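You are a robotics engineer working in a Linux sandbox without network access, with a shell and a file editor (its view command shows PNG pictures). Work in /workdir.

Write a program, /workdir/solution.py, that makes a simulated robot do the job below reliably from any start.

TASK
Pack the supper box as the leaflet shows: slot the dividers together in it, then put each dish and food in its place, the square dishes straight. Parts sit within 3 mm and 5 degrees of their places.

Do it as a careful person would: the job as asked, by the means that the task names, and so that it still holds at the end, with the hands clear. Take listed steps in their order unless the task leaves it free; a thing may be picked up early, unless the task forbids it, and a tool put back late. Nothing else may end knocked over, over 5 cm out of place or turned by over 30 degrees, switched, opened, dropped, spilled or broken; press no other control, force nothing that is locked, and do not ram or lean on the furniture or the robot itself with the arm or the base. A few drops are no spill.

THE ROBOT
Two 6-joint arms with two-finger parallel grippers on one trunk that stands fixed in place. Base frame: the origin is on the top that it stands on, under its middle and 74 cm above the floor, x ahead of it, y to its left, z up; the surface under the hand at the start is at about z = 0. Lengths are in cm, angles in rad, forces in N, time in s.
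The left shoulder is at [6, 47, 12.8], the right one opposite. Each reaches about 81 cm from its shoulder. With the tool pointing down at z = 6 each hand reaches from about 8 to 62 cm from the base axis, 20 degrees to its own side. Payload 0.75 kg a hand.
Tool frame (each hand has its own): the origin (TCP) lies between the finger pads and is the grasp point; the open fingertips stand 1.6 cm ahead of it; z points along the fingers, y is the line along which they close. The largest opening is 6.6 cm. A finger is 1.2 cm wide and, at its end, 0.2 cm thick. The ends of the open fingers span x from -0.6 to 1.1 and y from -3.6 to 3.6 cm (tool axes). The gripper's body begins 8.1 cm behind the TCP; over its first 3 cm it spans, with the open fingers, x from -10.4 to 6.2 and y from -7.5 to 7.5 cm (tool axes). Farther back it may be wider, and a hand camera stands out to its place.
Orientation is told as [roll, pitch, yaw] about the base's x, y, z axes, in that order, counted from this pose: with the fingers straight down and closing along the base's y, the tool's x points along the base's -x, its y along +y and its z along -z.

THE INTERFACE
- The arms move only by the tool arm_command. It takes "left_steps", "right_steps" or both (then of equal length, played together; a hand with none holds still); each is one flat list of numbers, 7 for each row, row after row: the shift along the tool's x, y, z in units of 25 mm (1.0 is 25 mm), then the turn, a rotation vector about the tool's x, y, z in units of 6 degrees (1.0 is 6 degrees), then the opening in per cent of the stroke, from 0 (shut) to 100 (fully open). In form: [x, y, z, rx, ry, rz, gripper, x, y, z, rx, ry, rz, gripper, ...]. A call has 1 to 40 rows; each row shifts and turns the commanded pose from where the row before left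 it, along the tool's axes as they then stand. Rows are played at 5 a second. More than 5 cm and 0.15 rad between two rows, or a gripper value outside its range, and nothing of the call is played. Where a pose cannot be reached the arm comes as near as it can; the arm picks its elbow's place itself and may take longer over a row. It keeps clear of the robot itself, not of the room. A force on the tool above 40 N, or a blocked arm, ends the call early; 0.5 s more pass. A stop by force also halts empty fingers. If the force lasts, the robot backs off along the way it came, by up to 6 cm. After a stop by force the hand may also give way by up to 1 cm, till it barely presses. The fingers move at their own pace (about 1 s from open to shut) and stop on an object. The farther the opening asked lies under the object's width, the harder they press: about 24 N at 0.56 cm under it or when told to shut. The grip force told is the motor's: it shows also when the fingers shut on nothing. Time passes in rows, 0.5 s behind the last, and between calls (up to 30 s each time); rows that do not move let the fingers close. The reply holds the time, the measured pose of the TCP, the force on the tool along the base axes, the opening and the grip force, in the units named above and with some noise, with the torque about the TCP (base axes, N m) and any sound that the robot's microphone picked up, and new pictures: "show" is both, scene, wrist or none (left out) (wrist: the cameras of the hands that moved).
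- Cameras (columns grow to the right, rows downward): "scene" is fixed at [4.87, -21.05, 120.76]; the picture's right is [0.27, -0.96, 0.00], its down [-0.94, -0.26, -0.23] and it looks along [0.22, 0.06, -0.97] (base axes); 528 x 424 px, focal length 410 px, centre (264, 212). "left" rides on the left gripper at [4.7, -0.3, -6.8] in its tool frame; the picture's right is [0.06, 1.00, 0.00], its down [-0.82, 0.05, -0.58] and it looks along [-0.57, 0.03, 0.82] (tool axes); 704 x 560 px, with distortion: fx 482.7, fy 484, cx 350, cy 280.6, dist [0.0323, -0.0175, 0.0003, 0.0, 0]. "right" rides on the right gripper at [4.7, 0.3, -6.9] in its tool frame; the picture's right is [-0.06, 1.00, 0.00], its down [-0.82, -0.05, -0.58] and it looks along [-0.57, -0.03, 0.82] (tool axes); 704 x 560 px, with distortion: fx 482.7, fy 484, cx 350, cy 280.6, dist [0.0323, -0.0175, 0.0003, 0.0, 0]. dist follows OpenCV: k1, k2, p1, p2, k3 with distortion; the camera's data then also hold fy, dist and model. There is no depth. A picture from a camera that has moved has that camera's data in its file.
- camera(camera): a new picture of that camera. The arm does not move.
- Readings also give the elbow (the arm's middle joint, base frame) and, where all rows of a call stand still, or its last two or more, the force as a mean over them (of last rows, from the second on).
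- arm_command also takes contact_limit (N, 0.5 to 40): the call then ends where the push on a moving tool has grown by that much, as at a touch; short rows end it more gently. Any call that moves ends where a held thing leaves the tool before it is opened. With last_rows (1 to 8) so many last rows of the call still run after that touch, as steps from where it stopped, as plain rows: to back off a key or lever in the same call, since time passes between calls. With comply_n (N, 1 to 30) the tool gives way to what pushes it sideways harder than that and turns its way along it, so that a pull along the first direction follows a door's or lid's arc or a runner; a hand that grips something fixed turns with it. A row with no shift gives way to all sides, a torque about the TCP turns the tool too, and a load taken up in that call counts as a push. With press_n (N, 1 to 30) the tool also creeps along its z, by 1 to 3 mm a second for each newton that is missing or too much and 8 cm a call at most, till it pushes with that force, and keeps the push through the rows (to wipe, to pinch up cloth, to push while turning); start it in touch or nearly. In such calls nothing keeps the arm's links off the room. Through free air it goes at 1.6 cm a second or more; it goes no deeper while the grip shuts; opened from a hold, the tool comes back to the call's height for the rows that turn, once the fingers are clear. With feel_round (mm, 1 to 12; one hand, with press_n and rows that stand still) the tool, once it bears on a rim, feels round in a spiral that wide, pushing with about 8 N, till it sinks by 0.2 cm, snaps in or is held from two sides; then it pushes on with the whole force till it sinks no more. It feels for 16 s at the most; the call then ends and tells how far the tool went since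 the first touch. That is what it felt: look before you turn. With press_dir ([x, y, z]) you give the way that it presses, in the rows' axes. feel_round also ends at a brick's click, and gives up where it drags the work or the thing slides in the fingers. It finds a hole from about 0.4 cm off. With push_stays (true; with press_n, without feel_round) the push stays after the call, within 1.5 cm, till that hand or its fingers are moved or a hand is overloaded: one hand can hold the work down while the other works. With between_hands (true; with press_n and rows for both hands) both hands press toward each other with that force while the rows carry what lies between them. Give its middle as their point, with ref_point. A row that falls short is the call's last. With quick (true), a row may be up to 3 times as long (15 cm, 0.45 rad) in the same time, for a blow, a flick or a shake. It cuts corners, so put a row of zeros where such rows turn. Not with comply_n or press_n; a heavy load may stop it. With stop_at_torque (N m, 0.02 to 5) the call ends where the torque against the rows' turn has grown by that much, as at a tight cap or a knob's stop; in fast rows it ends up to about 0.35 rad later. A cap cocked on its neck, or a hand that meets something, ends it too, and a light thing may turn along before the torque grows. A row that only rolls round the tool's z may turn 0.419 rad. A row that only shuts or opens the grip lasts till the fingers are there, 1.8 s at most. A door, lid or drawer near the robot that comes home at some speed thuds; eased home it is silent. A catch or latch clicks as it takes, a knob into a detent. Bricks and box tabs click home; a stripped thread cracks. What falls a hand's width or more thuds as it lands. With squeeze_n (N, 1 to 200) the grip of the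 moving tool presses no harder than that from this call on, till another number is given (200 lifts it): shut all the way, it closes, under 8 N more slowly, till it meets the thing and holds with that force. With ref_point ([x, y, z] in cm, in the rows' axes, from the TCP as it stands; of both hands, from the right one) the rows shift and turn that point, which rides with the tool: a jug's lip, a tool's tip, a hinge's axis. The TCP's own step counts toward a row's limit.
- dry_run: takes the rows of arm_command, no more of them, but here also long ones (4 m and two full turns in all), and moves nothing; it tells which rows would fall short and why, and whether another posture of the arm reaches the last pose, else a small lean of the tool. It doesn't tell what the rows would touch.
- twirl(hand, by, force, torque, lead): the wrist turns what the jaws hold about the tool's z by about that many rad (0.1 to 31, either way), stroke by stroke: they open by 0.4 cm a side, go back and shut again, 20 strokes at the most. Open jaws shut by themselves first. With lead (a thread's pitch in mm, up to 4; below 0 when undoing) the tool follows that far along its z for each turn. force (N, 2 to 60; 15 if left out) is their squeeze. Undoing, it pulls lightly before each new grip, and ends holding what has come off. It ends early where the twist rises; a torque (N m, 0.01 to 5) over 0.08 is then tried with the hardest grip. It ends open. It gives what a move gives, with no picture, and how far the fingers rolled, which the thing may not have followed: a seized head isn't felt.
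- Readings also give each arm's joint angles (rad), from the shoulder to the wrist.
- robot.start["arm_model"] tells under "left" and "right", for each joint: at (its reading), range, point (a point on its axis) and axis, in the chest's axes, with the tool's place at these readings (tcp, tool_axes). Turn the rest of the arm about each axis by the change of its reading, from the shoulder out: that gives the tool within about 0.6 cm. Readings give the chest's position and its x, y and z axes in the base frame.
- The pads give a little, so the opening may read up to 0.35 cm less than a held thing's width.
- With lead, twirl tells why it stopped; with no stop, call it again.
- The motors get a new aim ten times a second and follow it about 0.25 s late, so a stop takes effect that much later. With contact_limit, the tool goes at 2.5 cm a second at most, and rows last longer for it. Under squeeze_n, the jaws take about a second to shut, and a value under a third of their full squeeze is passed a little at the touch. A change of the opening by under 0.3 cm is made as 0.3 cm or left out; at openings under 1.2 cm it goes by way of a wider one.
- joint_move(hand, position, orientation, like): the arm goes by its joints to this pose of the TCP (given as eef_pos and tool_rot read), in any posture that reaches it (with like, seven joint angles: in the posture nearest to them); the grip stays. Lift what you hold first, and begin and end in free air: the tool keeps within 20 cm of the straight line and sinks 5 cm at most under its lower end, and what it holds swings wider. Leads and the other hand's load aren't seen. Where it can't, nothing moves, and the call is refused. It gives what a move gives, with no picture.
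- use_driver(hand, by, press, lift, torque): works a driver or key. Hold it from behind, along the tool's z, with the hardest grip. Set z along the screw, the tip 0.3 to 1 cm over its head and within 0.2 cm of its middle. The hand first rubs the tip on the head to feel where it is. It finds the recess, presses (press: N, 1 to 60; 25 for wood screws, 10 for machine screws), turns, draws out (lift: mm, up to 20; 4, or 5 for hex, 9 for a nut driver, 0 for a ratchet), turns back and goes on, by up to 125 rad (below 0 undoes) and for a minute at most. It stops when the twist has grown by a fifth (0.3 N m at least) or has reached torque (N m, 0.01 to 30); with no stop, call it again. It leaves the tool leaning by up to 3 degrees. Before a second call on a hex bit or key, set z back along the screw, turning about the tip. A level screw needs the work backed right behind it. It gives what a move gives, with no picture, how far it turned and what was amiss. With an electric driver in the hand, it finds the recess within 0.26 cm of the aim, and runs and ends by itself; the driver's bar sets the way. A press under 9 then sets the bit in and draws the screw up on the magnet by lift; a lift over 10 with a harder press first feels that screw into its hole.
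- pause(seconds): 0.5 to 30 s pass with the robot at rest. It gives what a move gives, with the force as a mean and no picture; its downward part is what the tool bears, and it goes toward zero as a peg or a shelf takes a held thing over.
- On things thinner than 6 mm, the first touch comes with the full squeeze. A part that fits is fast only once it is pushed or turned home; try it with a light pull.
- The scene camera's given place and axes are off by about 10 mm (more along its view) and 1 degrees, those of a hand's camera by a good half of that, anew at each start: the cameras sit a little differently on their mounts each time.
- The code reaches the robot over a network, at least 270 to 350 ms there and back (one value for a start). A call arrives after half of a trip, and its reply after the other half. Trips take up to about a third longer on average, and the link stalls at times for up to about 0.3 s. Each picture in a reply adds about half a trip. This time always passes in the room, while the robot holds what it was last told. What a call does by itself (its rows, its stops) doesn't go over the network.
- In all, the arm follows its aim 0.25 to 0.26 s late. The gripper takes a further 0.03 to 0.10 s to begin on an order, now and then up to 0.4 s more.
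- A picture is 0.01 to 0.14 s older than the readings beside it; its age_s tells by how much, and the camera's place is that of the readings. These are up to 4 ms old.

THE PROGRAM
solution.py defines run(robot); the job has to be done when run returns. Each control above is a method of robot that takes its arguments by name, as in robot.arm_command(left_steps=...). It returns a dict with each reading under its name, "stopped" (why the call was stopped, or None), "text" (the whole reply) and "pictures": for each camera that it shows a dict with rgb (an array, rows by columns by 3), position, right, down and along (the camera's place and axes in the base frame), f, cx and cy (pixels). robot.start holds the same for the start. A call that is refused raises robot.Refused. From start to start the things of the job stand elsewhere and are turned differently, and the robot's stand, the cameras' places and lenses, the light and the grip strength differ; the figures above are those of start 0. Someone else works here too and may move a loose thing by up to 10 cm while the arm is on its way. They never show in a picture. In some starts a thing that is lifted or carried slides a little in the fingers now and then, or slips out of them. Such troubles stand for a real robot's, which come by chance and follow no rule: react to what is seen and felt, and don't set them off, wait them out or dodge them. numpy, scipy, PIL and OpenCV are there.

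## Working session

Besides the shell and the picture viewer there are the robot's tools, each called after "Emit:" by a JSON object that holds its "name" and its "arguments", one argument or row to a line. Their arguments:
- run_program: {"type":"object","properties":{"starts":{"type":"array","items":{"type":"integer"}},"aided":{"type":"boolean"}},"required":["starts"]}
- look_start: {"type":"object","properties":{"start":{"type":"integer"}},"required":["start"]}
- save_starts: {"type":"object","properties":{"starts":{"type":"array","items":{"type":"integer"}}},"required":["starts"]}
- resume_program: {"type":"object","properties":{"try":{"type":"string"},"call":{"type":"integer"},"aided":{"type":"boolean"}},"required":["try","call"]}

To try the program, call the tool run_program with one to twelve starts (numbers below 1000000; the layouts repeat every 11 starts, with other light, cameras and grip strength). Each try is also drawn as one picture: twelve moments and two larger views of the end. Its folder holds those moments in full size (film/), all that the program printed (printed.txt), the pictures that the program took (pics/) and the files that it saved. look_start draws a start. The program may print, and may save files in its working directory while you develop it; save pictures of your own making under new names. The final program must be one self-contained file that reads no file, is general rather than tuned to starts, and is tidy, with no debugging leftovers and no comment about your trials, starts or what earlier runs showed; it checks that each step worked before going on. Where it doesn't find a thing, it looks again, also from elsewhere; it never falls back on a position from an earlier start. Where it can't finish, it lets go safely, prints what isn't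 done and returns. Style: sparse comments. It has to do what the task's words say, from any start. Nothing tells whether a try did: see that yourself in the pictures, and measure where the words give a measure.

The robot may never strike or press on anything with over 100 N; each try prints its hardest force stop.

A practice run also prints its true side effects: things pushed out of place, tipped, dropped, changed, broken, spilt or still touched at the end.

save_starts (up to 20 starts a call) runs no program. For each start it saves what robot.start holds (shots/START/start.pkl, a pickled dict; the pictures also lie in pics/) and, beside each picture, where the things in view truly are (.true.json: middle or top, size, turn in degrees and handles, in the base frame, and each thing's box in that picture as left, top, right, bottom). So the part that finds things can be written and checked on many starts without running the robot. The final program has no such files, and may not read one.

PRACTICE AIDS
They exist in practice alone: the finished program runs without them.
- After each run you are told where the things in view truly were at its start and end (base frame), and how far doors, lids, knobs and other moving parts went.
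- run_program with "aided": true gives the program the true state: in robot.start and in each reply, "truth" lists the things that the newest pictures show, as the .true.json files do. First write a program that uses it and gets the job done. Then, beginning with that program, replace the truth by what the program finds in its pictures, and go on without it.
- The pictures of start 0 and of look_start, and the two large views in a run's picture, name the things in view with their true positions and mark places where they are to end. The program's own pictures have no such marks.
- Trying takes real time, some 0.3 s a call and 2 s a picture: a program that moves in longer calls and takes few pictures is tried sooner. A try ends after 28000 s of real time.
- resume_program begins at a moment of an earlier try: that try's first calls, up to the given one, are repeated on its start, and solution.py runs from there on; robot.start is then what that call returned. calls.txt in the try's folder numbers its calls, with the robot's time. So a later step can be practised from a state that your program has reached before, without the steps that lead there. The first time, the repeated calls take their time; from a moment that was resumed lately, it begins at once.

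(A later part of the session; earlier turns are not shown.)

Emit:
{"name": "run_program", "arguments": {
  "starts": [129,130,131,132,133,134,135,136,137,138,139],
  "aided": false
}}

```text
start 129: the program ran to its end; ended at 2016 s after 841 calls; force stops 0; side effects: none; picture: runs/061_start129/film.png
truly, at the start (base frame, cm): lacquer supper box middle [23.1, 7.2, 2.2], turned -7.0 degrees; long divider middle [51.1, 29.6, 2.4], turned -89.0 degrees; short divider middle [42.1, 29.5, 2.4], turned -89.0 degrees; short divider middle [46.6, 29.6, 2.4], turned -89.0 degrees; little blue bowl middle [30.1, 25.1, 1.3], turned 2.0 degrees; square white dish middle [15.8, 30.5, 0.9], turned -146.0 degrees; square green dish middle [23.5, 40.2, 0.9], turned -71.0 degrees; simmered radish round middle [45.3, -29.5, 1.6], turned 108.0 degrees; grilled salmon piece middle [49.0, -6.1, 1.2], turned -166.0 degrees; rolled omelette slice middle [20.4, -15.7, 1.2], turned -51.0 degrees; moulded rice cake middle [39.8, -17.9, 3.1], turned 25.0 degrees; lidded soy pot middle [38.7, -28.6, 3.7], turned 100.0 degrees; divider rack middle [46.6, 29.6, 0.8], turned -89.0 degrees; food board middle [32.4, -26.0, 0.6], turned -90.0 degrees; leaflet middle [66.0, 7.0, 13.3], turned -90.0 degrees
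truly, at the end (base frame, cm): lacquer supper box middle [25.0, 11.8, 2.2], turned -6.0 degrees; long divider middle [25.0, 11.8, 2.4], turned 174.0 degrees; short divider middle [29.6, 11.4, 2.4], turned 84.0 degrees; short divider middle [20.5, 12.3, 2.4], turned -96.0 degrees; little blue bowl middle [16.4, 17.4, 1.9], turned -141.0 degrees; square white dish middle [25.5, 16.4, 1.5], turned -96.0 degrees; square green dish middle [34.6, 15.5, 1.5], turned -96.0 degrees; simmered radish round middle [16.4, 17.5, 2.7], turned 58.0 degrees; grilled salmon piece middle [25.5, 16.5, 2.3], turned 174.0 degrees; rolled omelette slice middle [34.8, 15.5, 2.3], turned -5.0 degrees; moulded rice cake middle [15.3, 8.1, 2.5], turned 64.0 degrees; lidded soy pot middle [24.6, 7.2, 3.1], turned -107.0 degrees; pink bean sweet middle [33.8, 6.4, 2.2], turned 29.0 degrees; food board middle [32.4, -26.0, 0.6], turned -90.0 degrees; divider rack middle [46.6, 29.6, 0.8], turned -88.0 degrees; rice vinegar bottle middle [68.9, -45.0, 10.0], turned -99.0 degrees
Packing the long divider: the box was not where it had been.
Packing the soy pot: the box was not where it had been.
Packing the soy pot: the box was not where it had been.
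Packing the soy pot: the box was not where it had been.
The supper box is packed.

start 130: the program ran to its end; ended at 2021 s after 845 calls; force stops 0; side effects: none; picture: runs/061_start130/film.png
truly, at the start (base frame, cm): lacquer supper box middle [38.1, 1.9, 2.2], turned -177.0 degrees; long divider middle [53.2, 34.9, 2.4], turned -86.0 degrees; short divider middle [44.3, 34.3, 2.4], turned -86.0 degrees; short divider middle [48.8, 34.6, 2.4], turned -86.0 degrees; little blue bowl middle [28.6, 18.1, 1.3], turned -42.0 degrees; square white dish middle [22.9, 30.3, 0.9], turned -29.0 degrees; square green dish middle [25.0, 46.6, 0.9], turned -127.0 degrees; simmered radish round middle [23.9, -37.1, 1.6], turned -108.0 degrees; grilled salmon piece middle [49.9, -16.1, 1.2], turned -88.0 degrees; rolled omelette slice middle [33.9, -19.6, 2.1], turned 43.0 degrees; moulded rice cake middle [42.9, -25.1, 3.1], turned 123.0 degrees; lidded soy pot middle [52.4, -29.3, 2.5], turned -108.0 degrees; pink bean sweet middle [31.2, -45.0, 2.8], turned -31.0 degrees; food board middle [37.4, -33.1, 0.6], turned -91.0 degrees; divider rack middle [48.8, 34.6, 0.8], turned -86.0 degrees; leaflet middle [68.2, 0.2, 13.3], turned -94.0 degrees
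truly, at the end (base frame, cm): lacquer supper box middle [38.1, 1.8, 2.2], turned -177.0 degrees; long divider middle [38.0, 1.8, 2.4], turned 3.0 degrees; short divider middle [42.6, 2.1, 2.5], turned 93.0 degrees; short divider middle [33.5, 1.6, 2.4], turned -87.0 degrees; little blue bowl middle [28.6, 6.0, 1.9], turned 73.0 degrees; square white dish middle [37.7, 6.5, 1.5], turned -177.0 degrees; square green dish middle [47.0, 6.9, 1.5], turned 3.0 degrees; simmered radish round middle [28.7, 5.9, 2.7], turned 38.0 degrees; grilled salmon piece middle [37.7, 6.5, 2.3], turned 5.0 degrees; moulded rice cake middle [29.0, -3.3, 2.5], turned 128.0 degrees; lidded soy pot middle [38.4, -2.8, 3.1], turned -40.0 degrees; food board middle [37.4, -33.1, 0.6], turned -91.0 degrees; divider rack middle [48.8, 34.6, 0.8], turned -86.0 degrees
Packing the bean sweet: the right arm was stopped (out of reach).
The supper box is packed.

start 131: the program ran to its end; ended at 2074 s after 870 calls; force stops 0; side effects: none; picture: runs/061_start131/film.png
truly, at the start (base frame, cm): lacquer supper box middle [31.5, -14.6, 2.2], turned -32.0 degrees; long divider middle [43.3, 16.6, 2.4], turned -105.0 degrees; short divider middle [34.6, 18.9, 2.4], turned -105.0 degrees; short divider middle [38.9, 17.8, 2.4], turned -105.0 degrees; little blue bowl middle [20.8, 6.9, 1.3], turned 92.0 degrees; square white dish middle [14.1, 25.8, 0.9], turned 133.0 degrees; square green dish middle [61.6, 13.2, 0.9], turned 110.0 degrees; simmered radish round middle [53.8, -39.3, 1.6], turned 3.0 degrees; grilled salmon piece middle [53.1, -19.1, 1.2], turned 175.0 degrees; rolled omelette slice middle [24.3, -34.1, 1.2], turned 177.0 degrees; moulded rice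 cake middle [29.8, -49.8, 3.1], turned -72.0 degrees; lidded soy pot middle [37.6, -45.6, 3.7], turned -126.0 degrees; pink bean sweet middle [23.8, -41.0, 1.6], turned -24.0 degrees; food board middle [38.0, -47.0, 0.6], turned -90.0 degrees; divider rack middle [38.9, 17.8, 0.8], turned -105.0 degrees; leaflet middle [67.9, -17.6, 13.3], turned -87.0 degrees
truly, at the end (base frame, cm): lacquer supper box middle [31.3, -14.6, 2.2], turned -32.0 degrees; long divider middle [31.3, -14.6, 2.4], turned -32.0 degrees; short divider middle [27.5, -12.2, 2.4], turned -122.0 degrees; short divider middle [35.2, -17.0, 2.4], turned 58.0 degrees; little blue bowl middle [36.7, -23.4, 1.9], turned -90.0 degrees; square white dish middle [28.8, -18.5, 1.5], turned 148.0 degrees; square green dish middle [21.1, -13.5, 1.5], turned -123.0 degrees; simmered radish round middle [36.7, -23.4, 2.7], turned -39.0 degrees; grilled salmon piece middle [28.8, -18.5, 2.3], turned 146.0 degrees; rolled omelette slice middle [21.1, -13.6, 2.3], turned -32.0 degrees; moulded rice cake middle [41.5, -15.5, 2.5], turned -18.0 degrees; lidded soy pot middle [33.8, -10.6, 3.1], turned 124.0 degrees; pink bean sweet middle [26.0, -5.7, 2.2], turned -156.0 degrees; food board middle [38.0, -47.0, 0.6], turned -90.0 degrees; divider rack middle [38.5, 17.9, 0.8], turned -105.0 degrees
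Packing the white dish: the left arm was stopped (stopped in row 11 (left hand): the held thing left the tool; the commanded pose is now the measured one).
The supper box is packed.

start 132: the program ran to its end; ended at 1941 s after 798 calls; force stops 0; side effects: none; picture: runs/061_start132/film.png
truly, at the start (base frame, cm): lacquer supper box middle [37.7, -15.2, 2.2], turned -67.0 degrees; long divider middle [43.3, 18.2, 2.4], turned -99.0 degrees; short divider middle [34.5, 19.6, 2.4], turned -99.0 degrees; short divider middle [38.9, 18.9, 2.4], turned -99.0 degrees; little blue bowl middle [11.2, 3.5, 1.3], turned -157.0 degrees; square white dish middle [3.3, 16.6, 0.9], turned 41.0 degrees; square green dish middle [17.5, 17.6, 0.9], turned -172.0 degrees; simmered radish round middle [49.9, -35.9, 1.6], turned -104.0 degrees; grilled salmon piece middle [47.9, -42.1, 1.2], turned 10.0 degrees; rolled omelette slice middle [29.3, -63.6, 1.2], turned 1.0 degrees; moulded rice cake middle [20.5, -58.0, 1.9], turned 84.0 degrees; lidded soy pot middle [35.1, -45.0, 3.7], turned 158.0 degrees; pink bean sweet middle [42.5, -61.2, 1.6], turned -164.0 degrees; food board middle [32.4, -46.0, 0.6], turned -90.0 degrees; pickled plums jar middle [68.9, 44.0, 4.3], turned -78.0 degrees; rice seasoning jar middle [67.7, 35.0, 4.8], turned -96.0 degrees
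truly, at the end (base frame, cm): lacquer supper box middle [37.6, -15.0, 2.2], turned -67.0 degrees; long divider middle [37.6, -15.0, 2.4], turned -67.0 degrees; short divider middle [35.8, -10.8, 2.4], turned -157.0 degrees; short divider middle [39.4, -19.1, 2.4], turned 23.0 degrees; little blue bowl middle [37.0, -25.2, 1.9], turned -160.0 degrees; square white dish middle [33.3, -16.8, 1.5], turned -67.0 degrees; square green dish middle [29.8, -8.2, 1.5], turned -157.0 degrees; simmered radish round middle [36.9, -25.2, 2.7], turned -146.0 degrees; grilled salmon piece middle [33.3, -16.8, 2.3], turned 113.0 degrees; rolled omelette slice middle [29.8, -8.2, 2.3], turned 112.0 degrees; moulded rice cake middle [45.3, -21.6, 2.5], turned 71.0 degrees; lidded soy pot middle [41.9, -13.1, 3.1], turned 176.0 degrees; pink bean sweet middle [38.3, -4.6, 2.2], turned -107.0 degrees; food board middle [32.4, -46.0, 0.6], turned -90.0 degrees; divider rack middle [38.9, 19.0, 0.8], turned -98.0 degrees
Packing the green dish: the green dish was not where it had been.
Packing the radish: the right arm was stopped (stopped in row 9 (right hand): the held thing left the tool; the commanded pose is now the measured one).
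The supper box is packed.

start 133: the program ran to its end; ended at 2295 s after 973 calls; force stops 0; side effects: none; picture: runs/061_start133/film.png
truly, at the start (base frame, cm): lacquer supper box middle [41.9, 1.3, 2.2], turned 91.0 degrees; long divider middle [49.5, 31.8, 2.4], turned -110.0 degrees; short divider middle [41.0, 34.8, 2.4], turned -110.0 degrees; short divider middle [45.3, 33.3, 2.4], turned -110.0 degrees; little blue bowl middle [24.5, 20.1, 1.3], turned 7.0 degrees; square white dish middle [11.6, 18.5, 0.9], turned 17.0 degrees; square green dish middle [19.0, 37.7, 0.9], turned -124.0 degrees; simmered radish round middle [41.7, -46.1, 1.6], turned 33.0 degrees; grilled salmon piece middle [26.3, -26.1, 1.2], turned 135.0 degrees; rolled omelette slice middle [49.4, -29.5, 1.2], turned -7.0 degrees; moulded rice cake middle [25.2, -42.6, 1.9], turned -141.0 degrees; lidded soy pot middle [33.3, -21.4, 3.7], turned 54.0 degrees; pink bean sweet middle [24.8, -34.1, 1.6], turned 8.0 degrees; food board middle [37.4, -31.0, 0.6], turned -90.0 degrees; divider rack middle [45.3, 33.3, 0.8], turned -110.0 degrees; leaflet middle [67.0, 5.3, 13.3], turned -91.0 degrees
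truly, at the end (base frame, cm): lacquer supper box middle [41.9, 1.4, 2.2], turned 91.0 degrees; long divider middle [41.9, 1.4, 2.4], turned -89.0 degrees; short divider middle [41.8, 5.9, 2.4], turned -179.0 degrees; short divider middle [41.9, -3.2, 2.4], turned 1.0 degrees; little blue bowl middle [37.4, -7.9, 1.9], turned 49.0 degrees; square white dish middle [37.2, 1.3, 1.5], turned 91.0 degrees; square green dish middle [37.2, 10.5, 1.5], turned 1.0 degrees; simmered radish round middle [37.3, -7.9, 2.7], turned 13.0 degrees; grilled salmon piece middle [37.2, 1.3, 2.3], turned 91.0 degrees; rolled omelette slice middle [37.2, 10.5, 2.3], turned 91.0 degrees; moulded rice cake middle [25.2, -42.6, 1.9], turned -141.0 degrees; lidded soy pot middle [14.2, 4.2, 2.5], turned 56.0 degrees; pink bean sweet middle [46.5, 10.7, 2.2], turned -70.0 degrees; food board middle [37.4, -31.0, 0.6], turned -90.0 degrees; divider rack middle [45.5, 33.2, 0.8], turned -110.0 degrees
Packing the bean sweet: the bean sweet was not where it had been.
Giving up: the soy pot is not in its place. Not in place: soy pot, rice cake

start 134: the program ran to its end; ended at 1407 s after 583 calls; force stops 0; side effects: none; picture: runs/061_start134/film.png
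truly, at the start (base frame, cm): lacquer supper box middle [26.3, -14.7, 2.2], turned 177.0 degrees; long divider middle [47.5, 14.8, 2.4], turned -109.0 degrees; short divider middle [39.0, 17.7, 2.4], turned -109.0 degrees; short divider middle [43.3, 16.2, 2.4], turned -109.0 degrees; little blue bowl middle [12.7, 27.1, 1.3], turned -144.0 degrees; square white dish middle [28.1, 7.2, 0.9], turned 108.0 degrees; square green dish middle [12.4, 6.3, 0.9], turned 88.0 degrees; simmered radish round middle [20.9, -49.3, 1.6], turned -160.0 degrees; grilled salmon piece middle [49.4, -37.3, 1.2], turned 175.0 degrees; rolled omelette slice middle [45.2, -27.6, 1.2], turned -174.0 degrees; moulded rice cake middle [44.9, -55.5, 1.9], turned -159.0 degrees; lidded soy pot middle [25.7, -60.6, 1.9], turned 0.0 degrees; pink bean sweet middle [15.8, -36.0, 1.6], turned -152.0 degrees; food board middle [33.2, -44.8, 0.6], turned -91.0 degrees; pickled plums jar middle [68.9, 44.0, 4.3], turned -78.0 degrees; rice seasoning jar middle [67.7, 35.0, 4.8], turned -96.0 degrees
truly, at the end (base frame, cm): lacquer supper box middle [26.3, -14.4, 2.2], turned 177.0 degrees; long divider middle [26.3, -14.4, 2.4], turned 177.0 degrees; short divider middle [30.9, -14.7, 2.4], turned -93.0 degrees; short divider middle [21.8, -14.2, 2.4], turned -93.0 degrees; little blue bowl middle [12.7, 27.1, 1.3], turned -144.0 degrees; square white dish middle [25.9, -10.6, 1.5], turned 85.0 degrees; square green dish middle [35.7, -10.2, 1.5], turned 87.0 degrees; simmered radish round middle [20.9, -49.3, 1.6], turned -160.0 degrees; grilled salmon piece middle [49.4, -37.3, 1.2], turned 175.0 degrees; rolled omelette slice middle [45.2, -27.6, 1.2], turned -174.0 degrees; moulded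 rice cake middle [44.9, -55.5, 1.9], turned -159.0 degrees; lidded soy pot middle [25.7, -60.6, 1.9], turned 0.0 degrees; pink bean sweet middle [15.8, -36.0, 1.6], turned -152.0 degrees; food board middle [33.2, -44.8, 0.6], turned -91.0 degrees; divider rack middle [43.2, 16.3, 0.8], turned -109.0 degrees; pickled plums jar middle [68.9, 44.0, 4.3], turned -78.0 degrees
Packing the white dish: the left arm was stopped (stopped in row 10 (left hand): the held thing left the tool; the commanded pose is now the measured one).
Packing the white dish: the right arm was stopped (stopped in row 8 (right hand): the held thing left the tool; the commanded pose is now the measured one).
Packing the white dish: the white dish is out of reach.
Packing the white dish: the white dish is out of reach.
Packing the white dish: the white dish is out of reach.
Packing the white dish: the white dish is out of reach.
Packing the white dish: the white dish is out of reach.
Packing the white dish: the white dish is out of reach.
Packing the white dish: the white dish is out of reach.
Packing the white dish: the white dish is out of reach.
Packing the white dish: the white dish is out of reach.
Giving up: the white dish is not in its place. Not in place: white dish, blue bowl, omelette, salmon, radish, bean sweet, soy pot, rice cake

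start 135: the program ran to its end; ended at 1998 s after 791 calls; force stops 0; side effects: none; picture: runs/061_start135/film.png
truly, at the start (base frame, cm): lacquer supper box middle [26.9, -14.2, 2.2], turned 161.0 degrees; long divider middle [52.1, 16.0, 2.4], turned -96.0 degrees; short divider middle [43.2, 17.0, 2.4], turned -96.0 degrees; short divider middle [47.6, 16.5, 2.4], turned -96.0 degrees; little blue bowl middle [50.7, -5.7, 1.3], turned -124.0 degrees; square white dish middle [14.9, 10.7, 0.9], turned 180.0 degrees; square green dish middle [21.4, 32.7, 0.9], turned -134.0 degrees; simmered radish round middle [58.8, -54.8, 1.7], turned -72.0 degrees; grilled salmon piece middle [36.2, -46.2, 2.4], turned -37.0 degrees; rolled omelette slice middle [47.4, -63.1, 1.2], turned 33.0 degrees; moulded rice cake middle [24.6, -35.6, 1.9], turned 7.0 degrees; lidded soy pot middle [52.6, -33.9, 1.9], turned -73.0 degrees; pink bean sweet middle [48.5, -50.8, 2.8], turned 169.0 degrees; food board middle [43.5, -49.1, 0.6], turned -71.0 degrees; divider rack middle [47.6, 16.5, 0.8], turned -96.0 degrees; pickled plums jar middle [73.9, 44.0, 4.3], turned -78.0 degrees
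truly, at the end (base frame, cm): lacquer supper box middle [26.9, -14.1, 2.2], turned 161.0 degrees; long divider middle [26.9, -14.1, 2.4], turned -19.0 degrees; short divider middle [22.6, -12.6, 2.4], turned -109.0 degrees; short divider middle [31.1, -15.6, 2.4], turned -109.0 degrees; little blue bowl middle [34.0, -21.5, 1.9], turned -35.0 degrees; square white dish middle [25.3, -18.4, 1.5], turned 160.0 degrees; square green dish middle [16.6, -15.5, 1.5], turned -19.0 degrees; simmered radish round middle [33.9, -21.5, 2.7], turned -37.0 degrees; grilled salmon piece middle [25.4, -18.5, 2.3], turned -19.0 degrees; rolled omelette slice middle [16.8, -15.5, 2.3], turned -19.0 degrees; moulded rice cake middle [37.1, -12.7, 2.5], turned 47.0 degrees; lidded soy pot middle [28.5, -9.8, 3.1], turned -3.0 degrees; pink bean sweet middle [19.7, -6.6, 2.2], turned 174.0 degrees; food board middle [43.5, -49.1, 0.6], turned -71.0 degrees; divider rack middle [47.9, 16.5, 0.8], turned -96.0 degrees
Packing the white dish: the right arm was stopped (stopped in row 10 (right hand): the held thing left the tool; the commanded pose is now the measured one).
The supper box is packed.

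start 136: the program ran to its end; ended at 2077 s after 808 calls; force stops 0; side effects: none; picture: runs/061_start136/film.png
truly, at the start (base frame, cm): lacquer supper box middle [27.0, -10.3, 2.2], turned 160.0 degrees; long divider middle [47.2, 20.6, 2.4], turned -92.0 degrees; short divider middle [38.2, 21.0, 2.4], turned -92.0 degrees; short divider middle [42.7, 20.8, 2.4], turned -92.0 degrees; little blue bowl middle [25.8, 11.0, 1.3], turned 110.0 degrees; square white dish middle [31.2, 27.2, 0.9], turned 177.0 degrees; square green dish middle [14.3, 31.2, 0.9], turned 169.0 degrees; simmered radish round middle [16.0, -37.5, 1.6], turned -15.0 degrees; grilled salmon piece middle [36.8, -41.4, 2.4], turned -146.0 degrees; rolled omelette slice middle [35.3, -58.1, 1.2], turned -173.0 degrees; moulded rice cake middle [42.7, -50.0, 2.6], turned -168.0 degrees; lidded soy pot middle [44.9, -36.1, 2.5], turned 77.0 degrees; pink bean sweet middle [18.4, -29.4, 1.6], turned 50.0 degrees; food board middle [32.4, -41.0, 0.6], turned -90.0 degrees; divider rack middle [42.7, 20.8, 0.8], turned -92.0 degrees; leaflet middle [60.7, -11.7, 13.3], turned -86.0 degrees
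truly, at the end (base frame, cm): lacquer supper box middle [27.0, -10.3, 2.2], turned 160.0 degrees; long divider middle [27.0, -10.3, 2.4], turned -20.0 degrees; short divider middle [22.8, -8.8, 2.4], turned 70.0 degrees; short divider middle [31.3, -11.9, 2.4], turned -110.0 degrees; little blue bowl middle [34.1, -17.8, 1.9], turned -22.0 degrees; square white dish middle [25.4, -14.6, 1.5], turned -110.0 degrees; square green dish middle [16.8, -11.6, 1.5], turned 71.0 degrees; simmered radish round middle [34.2, -17.8, 2.7], turned 84.0 degrees; grilled salmon piece middle [25.4, -14.6, 2.3], turned 161.0 degrees; rolled omelette slice middle [16.9, -11.6, 2.3], turned -20.0 degrees; moulded rice cake middle [37.2, -9.1, 2.5], turned -54.0 degrees; lidded soy pot middle [28.7, -5.9, 3.1], turned 180.0 degrees; pink bean sweet middle [20.0, -2.7, 2.2], turned -36.0 degrees; food board middle [32.4, -41.0, 0.6], turned -90.0 degrees; divider rack middle [42.9, 20.8, 0.8], turned -93.0 degrees; rice seasoning jar middle [67.7, 40.0, 4.8], turned -96.0 degrees
Packing the white dish: the white dish was not where it had been.
The supper box is packed.

start 137: the program ran to its end; ended at 1720 s after 725 calls; force stops 0; side effects: none; picture: runs/061_start137/film.png
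truly, at the start (base frame, cm): lacquer supper box middle [30.0, -14.3, 2.2], turned -84.0 degrees; long divider middle [37.5, 15.8, 2.4], turned -107.0 degrees; short divider middle [28.9, 18.4, 2.4], turned -107.0 degrees; short divider middle [33.2, 17.1, 2.4], turned -107.0 degrees; little blue bowl middle [8.8, 6.1, 1.3], turned -67.0 degrees; square white dish middle [55.8, 8.6, 0.9], turned 78.0 degrees; square green dish middle [16.2, 19.7, 0.9], turned 14.0 degrees; simmered radish round middle [29.7, -62.3, 1.6], turned -46.0 degrees; grilled salmon piece middle [46.3, -20.6, 1.2], turned -51.0 degrees; rolled omelette slice middle [18.2, -33.1, 1.2], turned 30.0 degrees; moulded rice cake middle [45.9, -27.7, 1.9], turned 77.0 degrees; lidded soy pot middle [45.3, -36.4, 2.5], turned 134.0 degrees; pink bean sweet middle [18.7, -41.4, 1.6], turned -163.0 degrees; food board middle [32.4, -46.0, 0.6], turned -90.0 degrees; pickled plums jar middle [68.9, 44.0, 4.3], turned -78.0 degrees; rice seasoning jar middle [67.7, 35.0, 4.8], turned -96.0 degrees
truly, at the end (base frame, cm): lacquer supper box middle [30.0, -14.2, 2.2], turned -84.0 degrees; long divider middle [30.0, -14.2, 2.4], turned -84.0 degrees; short divider middle [29.5, -9.7, 2.4], turned -174.0 degrees; short divider middle [30.5, -18.7, 2.4], turned -174.0 degrees; little blue bowl middle [26.4, -23.9, 1.9], turned -56.0 degrees; square white dish middle [25.4, -14.6, 1.5], turned 96.0 degrees; square green dish middle [24.5, -5.6, 1.5], turned 6.0 degrees; simmered radish round middle [26.4, -23.9, 2.7], turned 109.0 degrees; grilled salmon piece middle [25.3, -14.7, 2.3], turned -84.0 degrees; rolled omelette slice middle [24.5, -5.6, 2.3], turned -84.0 degrees; moulded rice cake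 middle [35.8, -22.9, 2.5], turned -138.0 degrees; lidded soy pot middle [34.7, -13.7, 3.1], turned -7.0 degrees; pink bean sweet middle [33.6, -4.5, 2.2], turned 141.0 degrees; food board middle [32.4, -46.0, 0.6], turned -90.0 degrees; divider rack middle [33.4, 17.1, 0.8], turned -107.0 degrees
The supper box is packed.

start 138: the program ran to its end; ended at 2284 s after 896 calls; force stops 0; side effects: none; picture: runs/061_start138/film.png
truly, at the start (base frame, cm): lacquer supper box middle [35.4, -6.4, 2.2], turned -82.0 degrees; long divider middle [52.1, 21.4, 2.4], turned -80.0 degrees; short divider middle [43.3, 19.8, 2.4], turned -80.0 degrees; short divider middle [47.7, 20.6, 2.4], turned -80.0 degrees; little blue bowl middle [44.4, 36.0, 1.3], turned 21.0 degrees; square white dish middle [19.6, 14.8, 0.9], turned -82.0 degrees; square green dish middle [19.6, 33.4, 0.9], turned 29.0 degrees; simmered radish round middle [40.1, -56.7, 1.6], turned 143.0 degrees; grilled salmon piece middle [55.6, -14.4, 1.2], turned -62.0 degrees; rolled omelette slice middle [42.9, -30.6, 2.4], turned 16.0 degrees; moulded rice cake middle [21.5, -28.3, 1.9], turned 13.0 degrees; lidded soy pot middle [24.8, -51.3, 2.5], turned 36.0 degrees; pink bean sweet middle [50.0, -28.9, 1.6], turned 44.0 degrees; food board middle [37.4, -41.0, 0.6], turned -90.0 degrees; divider rack middle [47.7, 20.6, 0.8], turned -80.0 degrees; leaflet middle [70.2, -14.3, 13.3], turned -89.0 degrees
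truly, at the end (base frame, cm): lacquer supper box middle [35.3, -6.2, 2.2], turned -82.0 degrees; long divider middle [35.3, -6.2, 2.4], turned -82.0 degrees; short divider middle [34.6, -1.8, 2.4], turned -172.0 degrees; short divider middle [35.9, -10.8, 2.4], turned -172.0 degrees; little blue bowl middle [31.9, -16.1, 1.9], turned -161.0 degrees; square white dish middle [30.6, -6.8, 1.5], turned 8.0 degrees; square green dish middle [29.4, 2.2, 1.5], turned 7.0 degrees; simmered radish round middle [31.8, -16.0, 2.7], turned 164.0 degrees; grilled salmon piece middle [30.7, -6.9, 2.3], turned -82.0 degrees; rolled omelette slice middle [29.4, 2.1, 2.3], turned 98.0 degrees; moulded rice cake middle [41.2, -14.8, 2.5], turned 83.0 degrees; lidded soy pot middle [39.7, -5.6, 3.1], turned -165.0 degrees; pink bean sweet middle [38.6, 3.5, 2.2], turned -85.0 degrees; food board middle [37.4, -41.0, 0.6], turned -90.0 degrees; divider rack middle [48.0, 20.6, 0.8], turned -80.0 degrees
The supper box is packed.

start 139: the program ran to its end; ended at 2208 s after 870 calls; force stops 0; side effects: none; picture: runs/061_start139/film.png
truly, at the start (base frame, cm): lacquer supper box middle [27.9, -10.2, 2.2], turned 74.0 degrees; long divider middle [50.3, 25.3, 2.4], turned -87.0 degrees; short divider middle [41.3, 24.8, 2.4], turned -87.0 degrees; short divider middle [45.8, 25.0, 2.4], turned -87.0 degrees; little blue bowl middle [50.1, -12.8, 1.3], turned -24.0 degrees; square white dish middle [67.9, 17.5, 0.9], turned 19.0 degrees; square green dish middle [14.1, 22.5, 0.9], turned 81.0 degrees; simmered radish round middle [26.1, -32.9, 1.6], turned -70.0 degrees; grilled salmon piece middle [54.5, -28.5, 1.2], turned 172.0 degrees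; rolled omelette slice middle [33.8, -52.1, 2.4], turned 4.0 degrees; moulded rice cake middle [25.0, -51.9, 1.9], turned 127.0 degrees; lidded soy pot middle [51.4, -45.7, 2.5], turned -42.0 degrees; pink bean sweet middle [49.1, -36.5, 1.6], turned 12.0 degrees; food board middle [37.4, -41.0, 0.6], turned -90.0 degrees; divider rack middle [45.8, 25.0, 0.8], turned -87.0 degrees; leaflet middle [68.1, -11.1, 13.3], turned -89.0 degrees
truly, at the end (base frame, cm): lacquer supper box middle [27.9, -10.5, 2.2], turned 74.0 degrees; long divider middle [27.9, -10.5, 2.4], turned -106.0 degrees; short divider middle [29.1, -6.1, 2.4], turned 164.0 degrees; short divider middle [26.6, -14.9, 2.4], turned -16.0 degrees; little blue bowl middle [21.0, -18.0, 1.9], turned -128.0 degrees; square white dish middle [23.5, -9.2, 1.5], turned -15.0 degrees; square green dish middle [25.9, -0.5, 1.5], turned 75.0 degrees; simmered radish round middle [21.0, -18.0, 2.7], turned -81.0 degrees; grilled salmon piece middle [23.5, -9.2, 2.3], turned -106.0 degrees; rolled omelette slice middle [25.8, -0.5, 2.3], turned 74.0 degrees; moulded rice cake middle [29.8, -20.6, 2.5], turned -73.0 degrees; lidded soy pot middle [32.3, -11.7, 3.1], turned -13.0 degrees; pink bean sweet middle [35.0, -2.9, 2.2], turned 177.0 degrees; food board middle [37.4, -41.0, 0.6], turned -90.0 degrees; divider rack middle [45.9, 25.0, 0.8], turned -87.0 degrees
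Packing the long divider: the left arm was stopped (stopped in row 7 (left hand): the held thing left the tool; the commanded pose is now the measured one).
Packing the green dish: the green dish was not where it had been.
Packing the green dish: the left arm was stopped (out of reach).
Packing the white dish: the right arm was stopped (stopped in row 11 (right hand): the held thing left the tool; the commanded pose is now the measured one).
The supper box is packed.
```

```bash
cd /workdir; ls runs/061_start133 runs/061_start133/film | head -50; ls runs/061_start133/pics | wc -l; tail -150 runs/061_start133/calls.txt | cut -c1-170
```

```text
runs/061_start133:
calls.txt
film
film.png
pics
printed.txt
solution.py

runs/061_start133/film:
00_0s.png
01_53s.png
02_113s.png
03_227s.png
04_377s.png
05_582s.png
06_802s.png
07_1046s.png
08_1288s.png
09_1583s.png
10_1951s.png
11_2295s.png
418
824 1968.6 s arm_command
825 1970.5 s arm_command
826 1971.7 s arm_command
827 1974.3 s arm_command
828 1977.8 s arm_command
829 1978.8 s arm_command
830 1982.3 s arm_command
831 1983.3 s arm_command
832 1985.9 s arm_command
833 1987.0 s arm_command
834 1990.6 s arm_command
835 1991.6 s arm_command
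836 1995.7 s arm_command
837 1998.0 s arm_command
838 2000.3 s arm_command
839 2001.3 s arm_command
840 2003.2 s arm_command
841 2004.2 s arm_command
842 2006.4 s arm_command
843 2008.8 s arm_command
844 2009.9 s arm_command
845 2012.1 s arm_command
846 2013.3 s arm_command
847 2016.3 s arm_command
848 2019.4 s arm_command
849 2021.6 s arm_command
850 2023.8 s arm_command
851 2024.9 s arm_command
852 2027.8 s arm_command
853 2031.0 s arm_command
854 2032.1 s arm_command
855 2033.1 s arm_command
856 2034.9 s arm_command
857 2036.2 s arm_command
858 2038.8 s arm_command
859 2042.3 s arm_command
860 2043.3 s arm_command
861 2046.3 s arm_command
862 2047.3 s arm_command
863 2052.8 s arm_command
864 2055.2 s arm_command
865 2057.5 s arm_command
866 2058.5 s arm_command
867 2060.2 s arm_command
868 2061.3 s arm_command
869 2063.5 s arm_command
870 2065.9 s arm_command
871 2068.2 s arm_command
872 2069.4 s arm_command
873 2072.4 s arm_command
874 2074.3 s arm_command
875 2076.5 s arm_command
876 2078.7 s arm_command
877 2079.8 s arm_command
878 2083.4 s arm_command
879 2086.6 s arm_command
880 2088.7 s arm_command
881 2089.9 s arm_command
882 2090.9 s arm_command
883 2092.7 s arm_command
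884 2093.9 s arm_command
885 2096.6 s arm_command
886 2098.9 s arm_command
887 2099.9 s arm_command
888 2104.2 s arm_command
889 2105.2 s arm_command
890 2112.0 s arm_command
891 2114.2 s arm_command
892 2116.4 s arm_command
893 2117.4 s arm_command
894 2119.1 s arm_command
895 2120.1 s arm_command
896 2122.3 s arm_command
897 2124.4 s arm_command
898 2126.8 s arm_command
899 2128.9 s arm_command
900 2130.1 s arm_command
901 2133.1 s arm_command
902 2136.8 s arm_command
903 2139.0 s arm_command
904 2141.3 s arm_command
905 2142.3 s arm_command
906 2145.7 s arm_command
907 2148.9 s arm_command
908 2151.0 s arm_command
909 2153.0 s arm_command
910 2154.0 s arm_command
911 2155.1 s arm_command
912 2156.9 s arm_command
913 2158.1 s arm_command
914 2160.7 s arm_command
915 2164.8 s arm_command
916 2165.8 s arm_command
917 2169.4 s arm_command
918 2170.4 s arm_command
919 2172.9 s arm_command
920 2173.9 s arm_command
921 2177.0 s arm_command
922 2178.0 s arm_command
923 2183.6 s arm_command
924 2185.8 s arm_command
925 2188.0 s arm_command
926 2189.0 s arm_command
927 2190.5 s arm_command
928 2191.5 s arm_command
929 2193.7 s arm_command
930 2196.1 s arm_command
931 2197.2 s arm_command
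932 2199.4 s arm_command
933 2200.6 s arm_command
934 2203.6 s arm_command
935 2207.1 s arm_command
936 2209.3 s arm_command
937 2211.5 s arm_command
938 2212.5 s arm_command
939 2215.6 s arm_command
940 2218.8 s arm_command
941 2219.8 s arm_command
942 2220.9 s arm_command
943 2222.7 s arm_command
944 2223.9 s arm_command
945 2226.7 s arm_command
946 2230.8 s arm_command
947 2231.8 s arm_command
948 2234.9 s arm_command
949 2235.9 s arm_command
950 2245.3 s arm_command
951 2246.9 s arm_command
952 2249.1 s arm_command
953 2251.3 s arm_command
954 2252.4 s arm_command
955 2254.1 s arm_command
956 2255.1 s arm_command
957 2257.7 s arm_command
958 2259.7 s arm_command
959 2262.1 s arm_command
960 2264.3 s arm_command
961 2265.5 s arm_command
962 2268.6 s arm_command
963 2272.9 s arm_command
964 2275.1 s arm_command
965 2277.3 s arm_command
966 2278.4 s arm_command
967 2280.8 s arm_command
968 2284.4 s arm_command
969 2285.6 s arm_command
970 2287.1 s arm_command
971 2288.3 s arm_command
972 2291.0 s arm_command
973 2295.2 s arm_command
```

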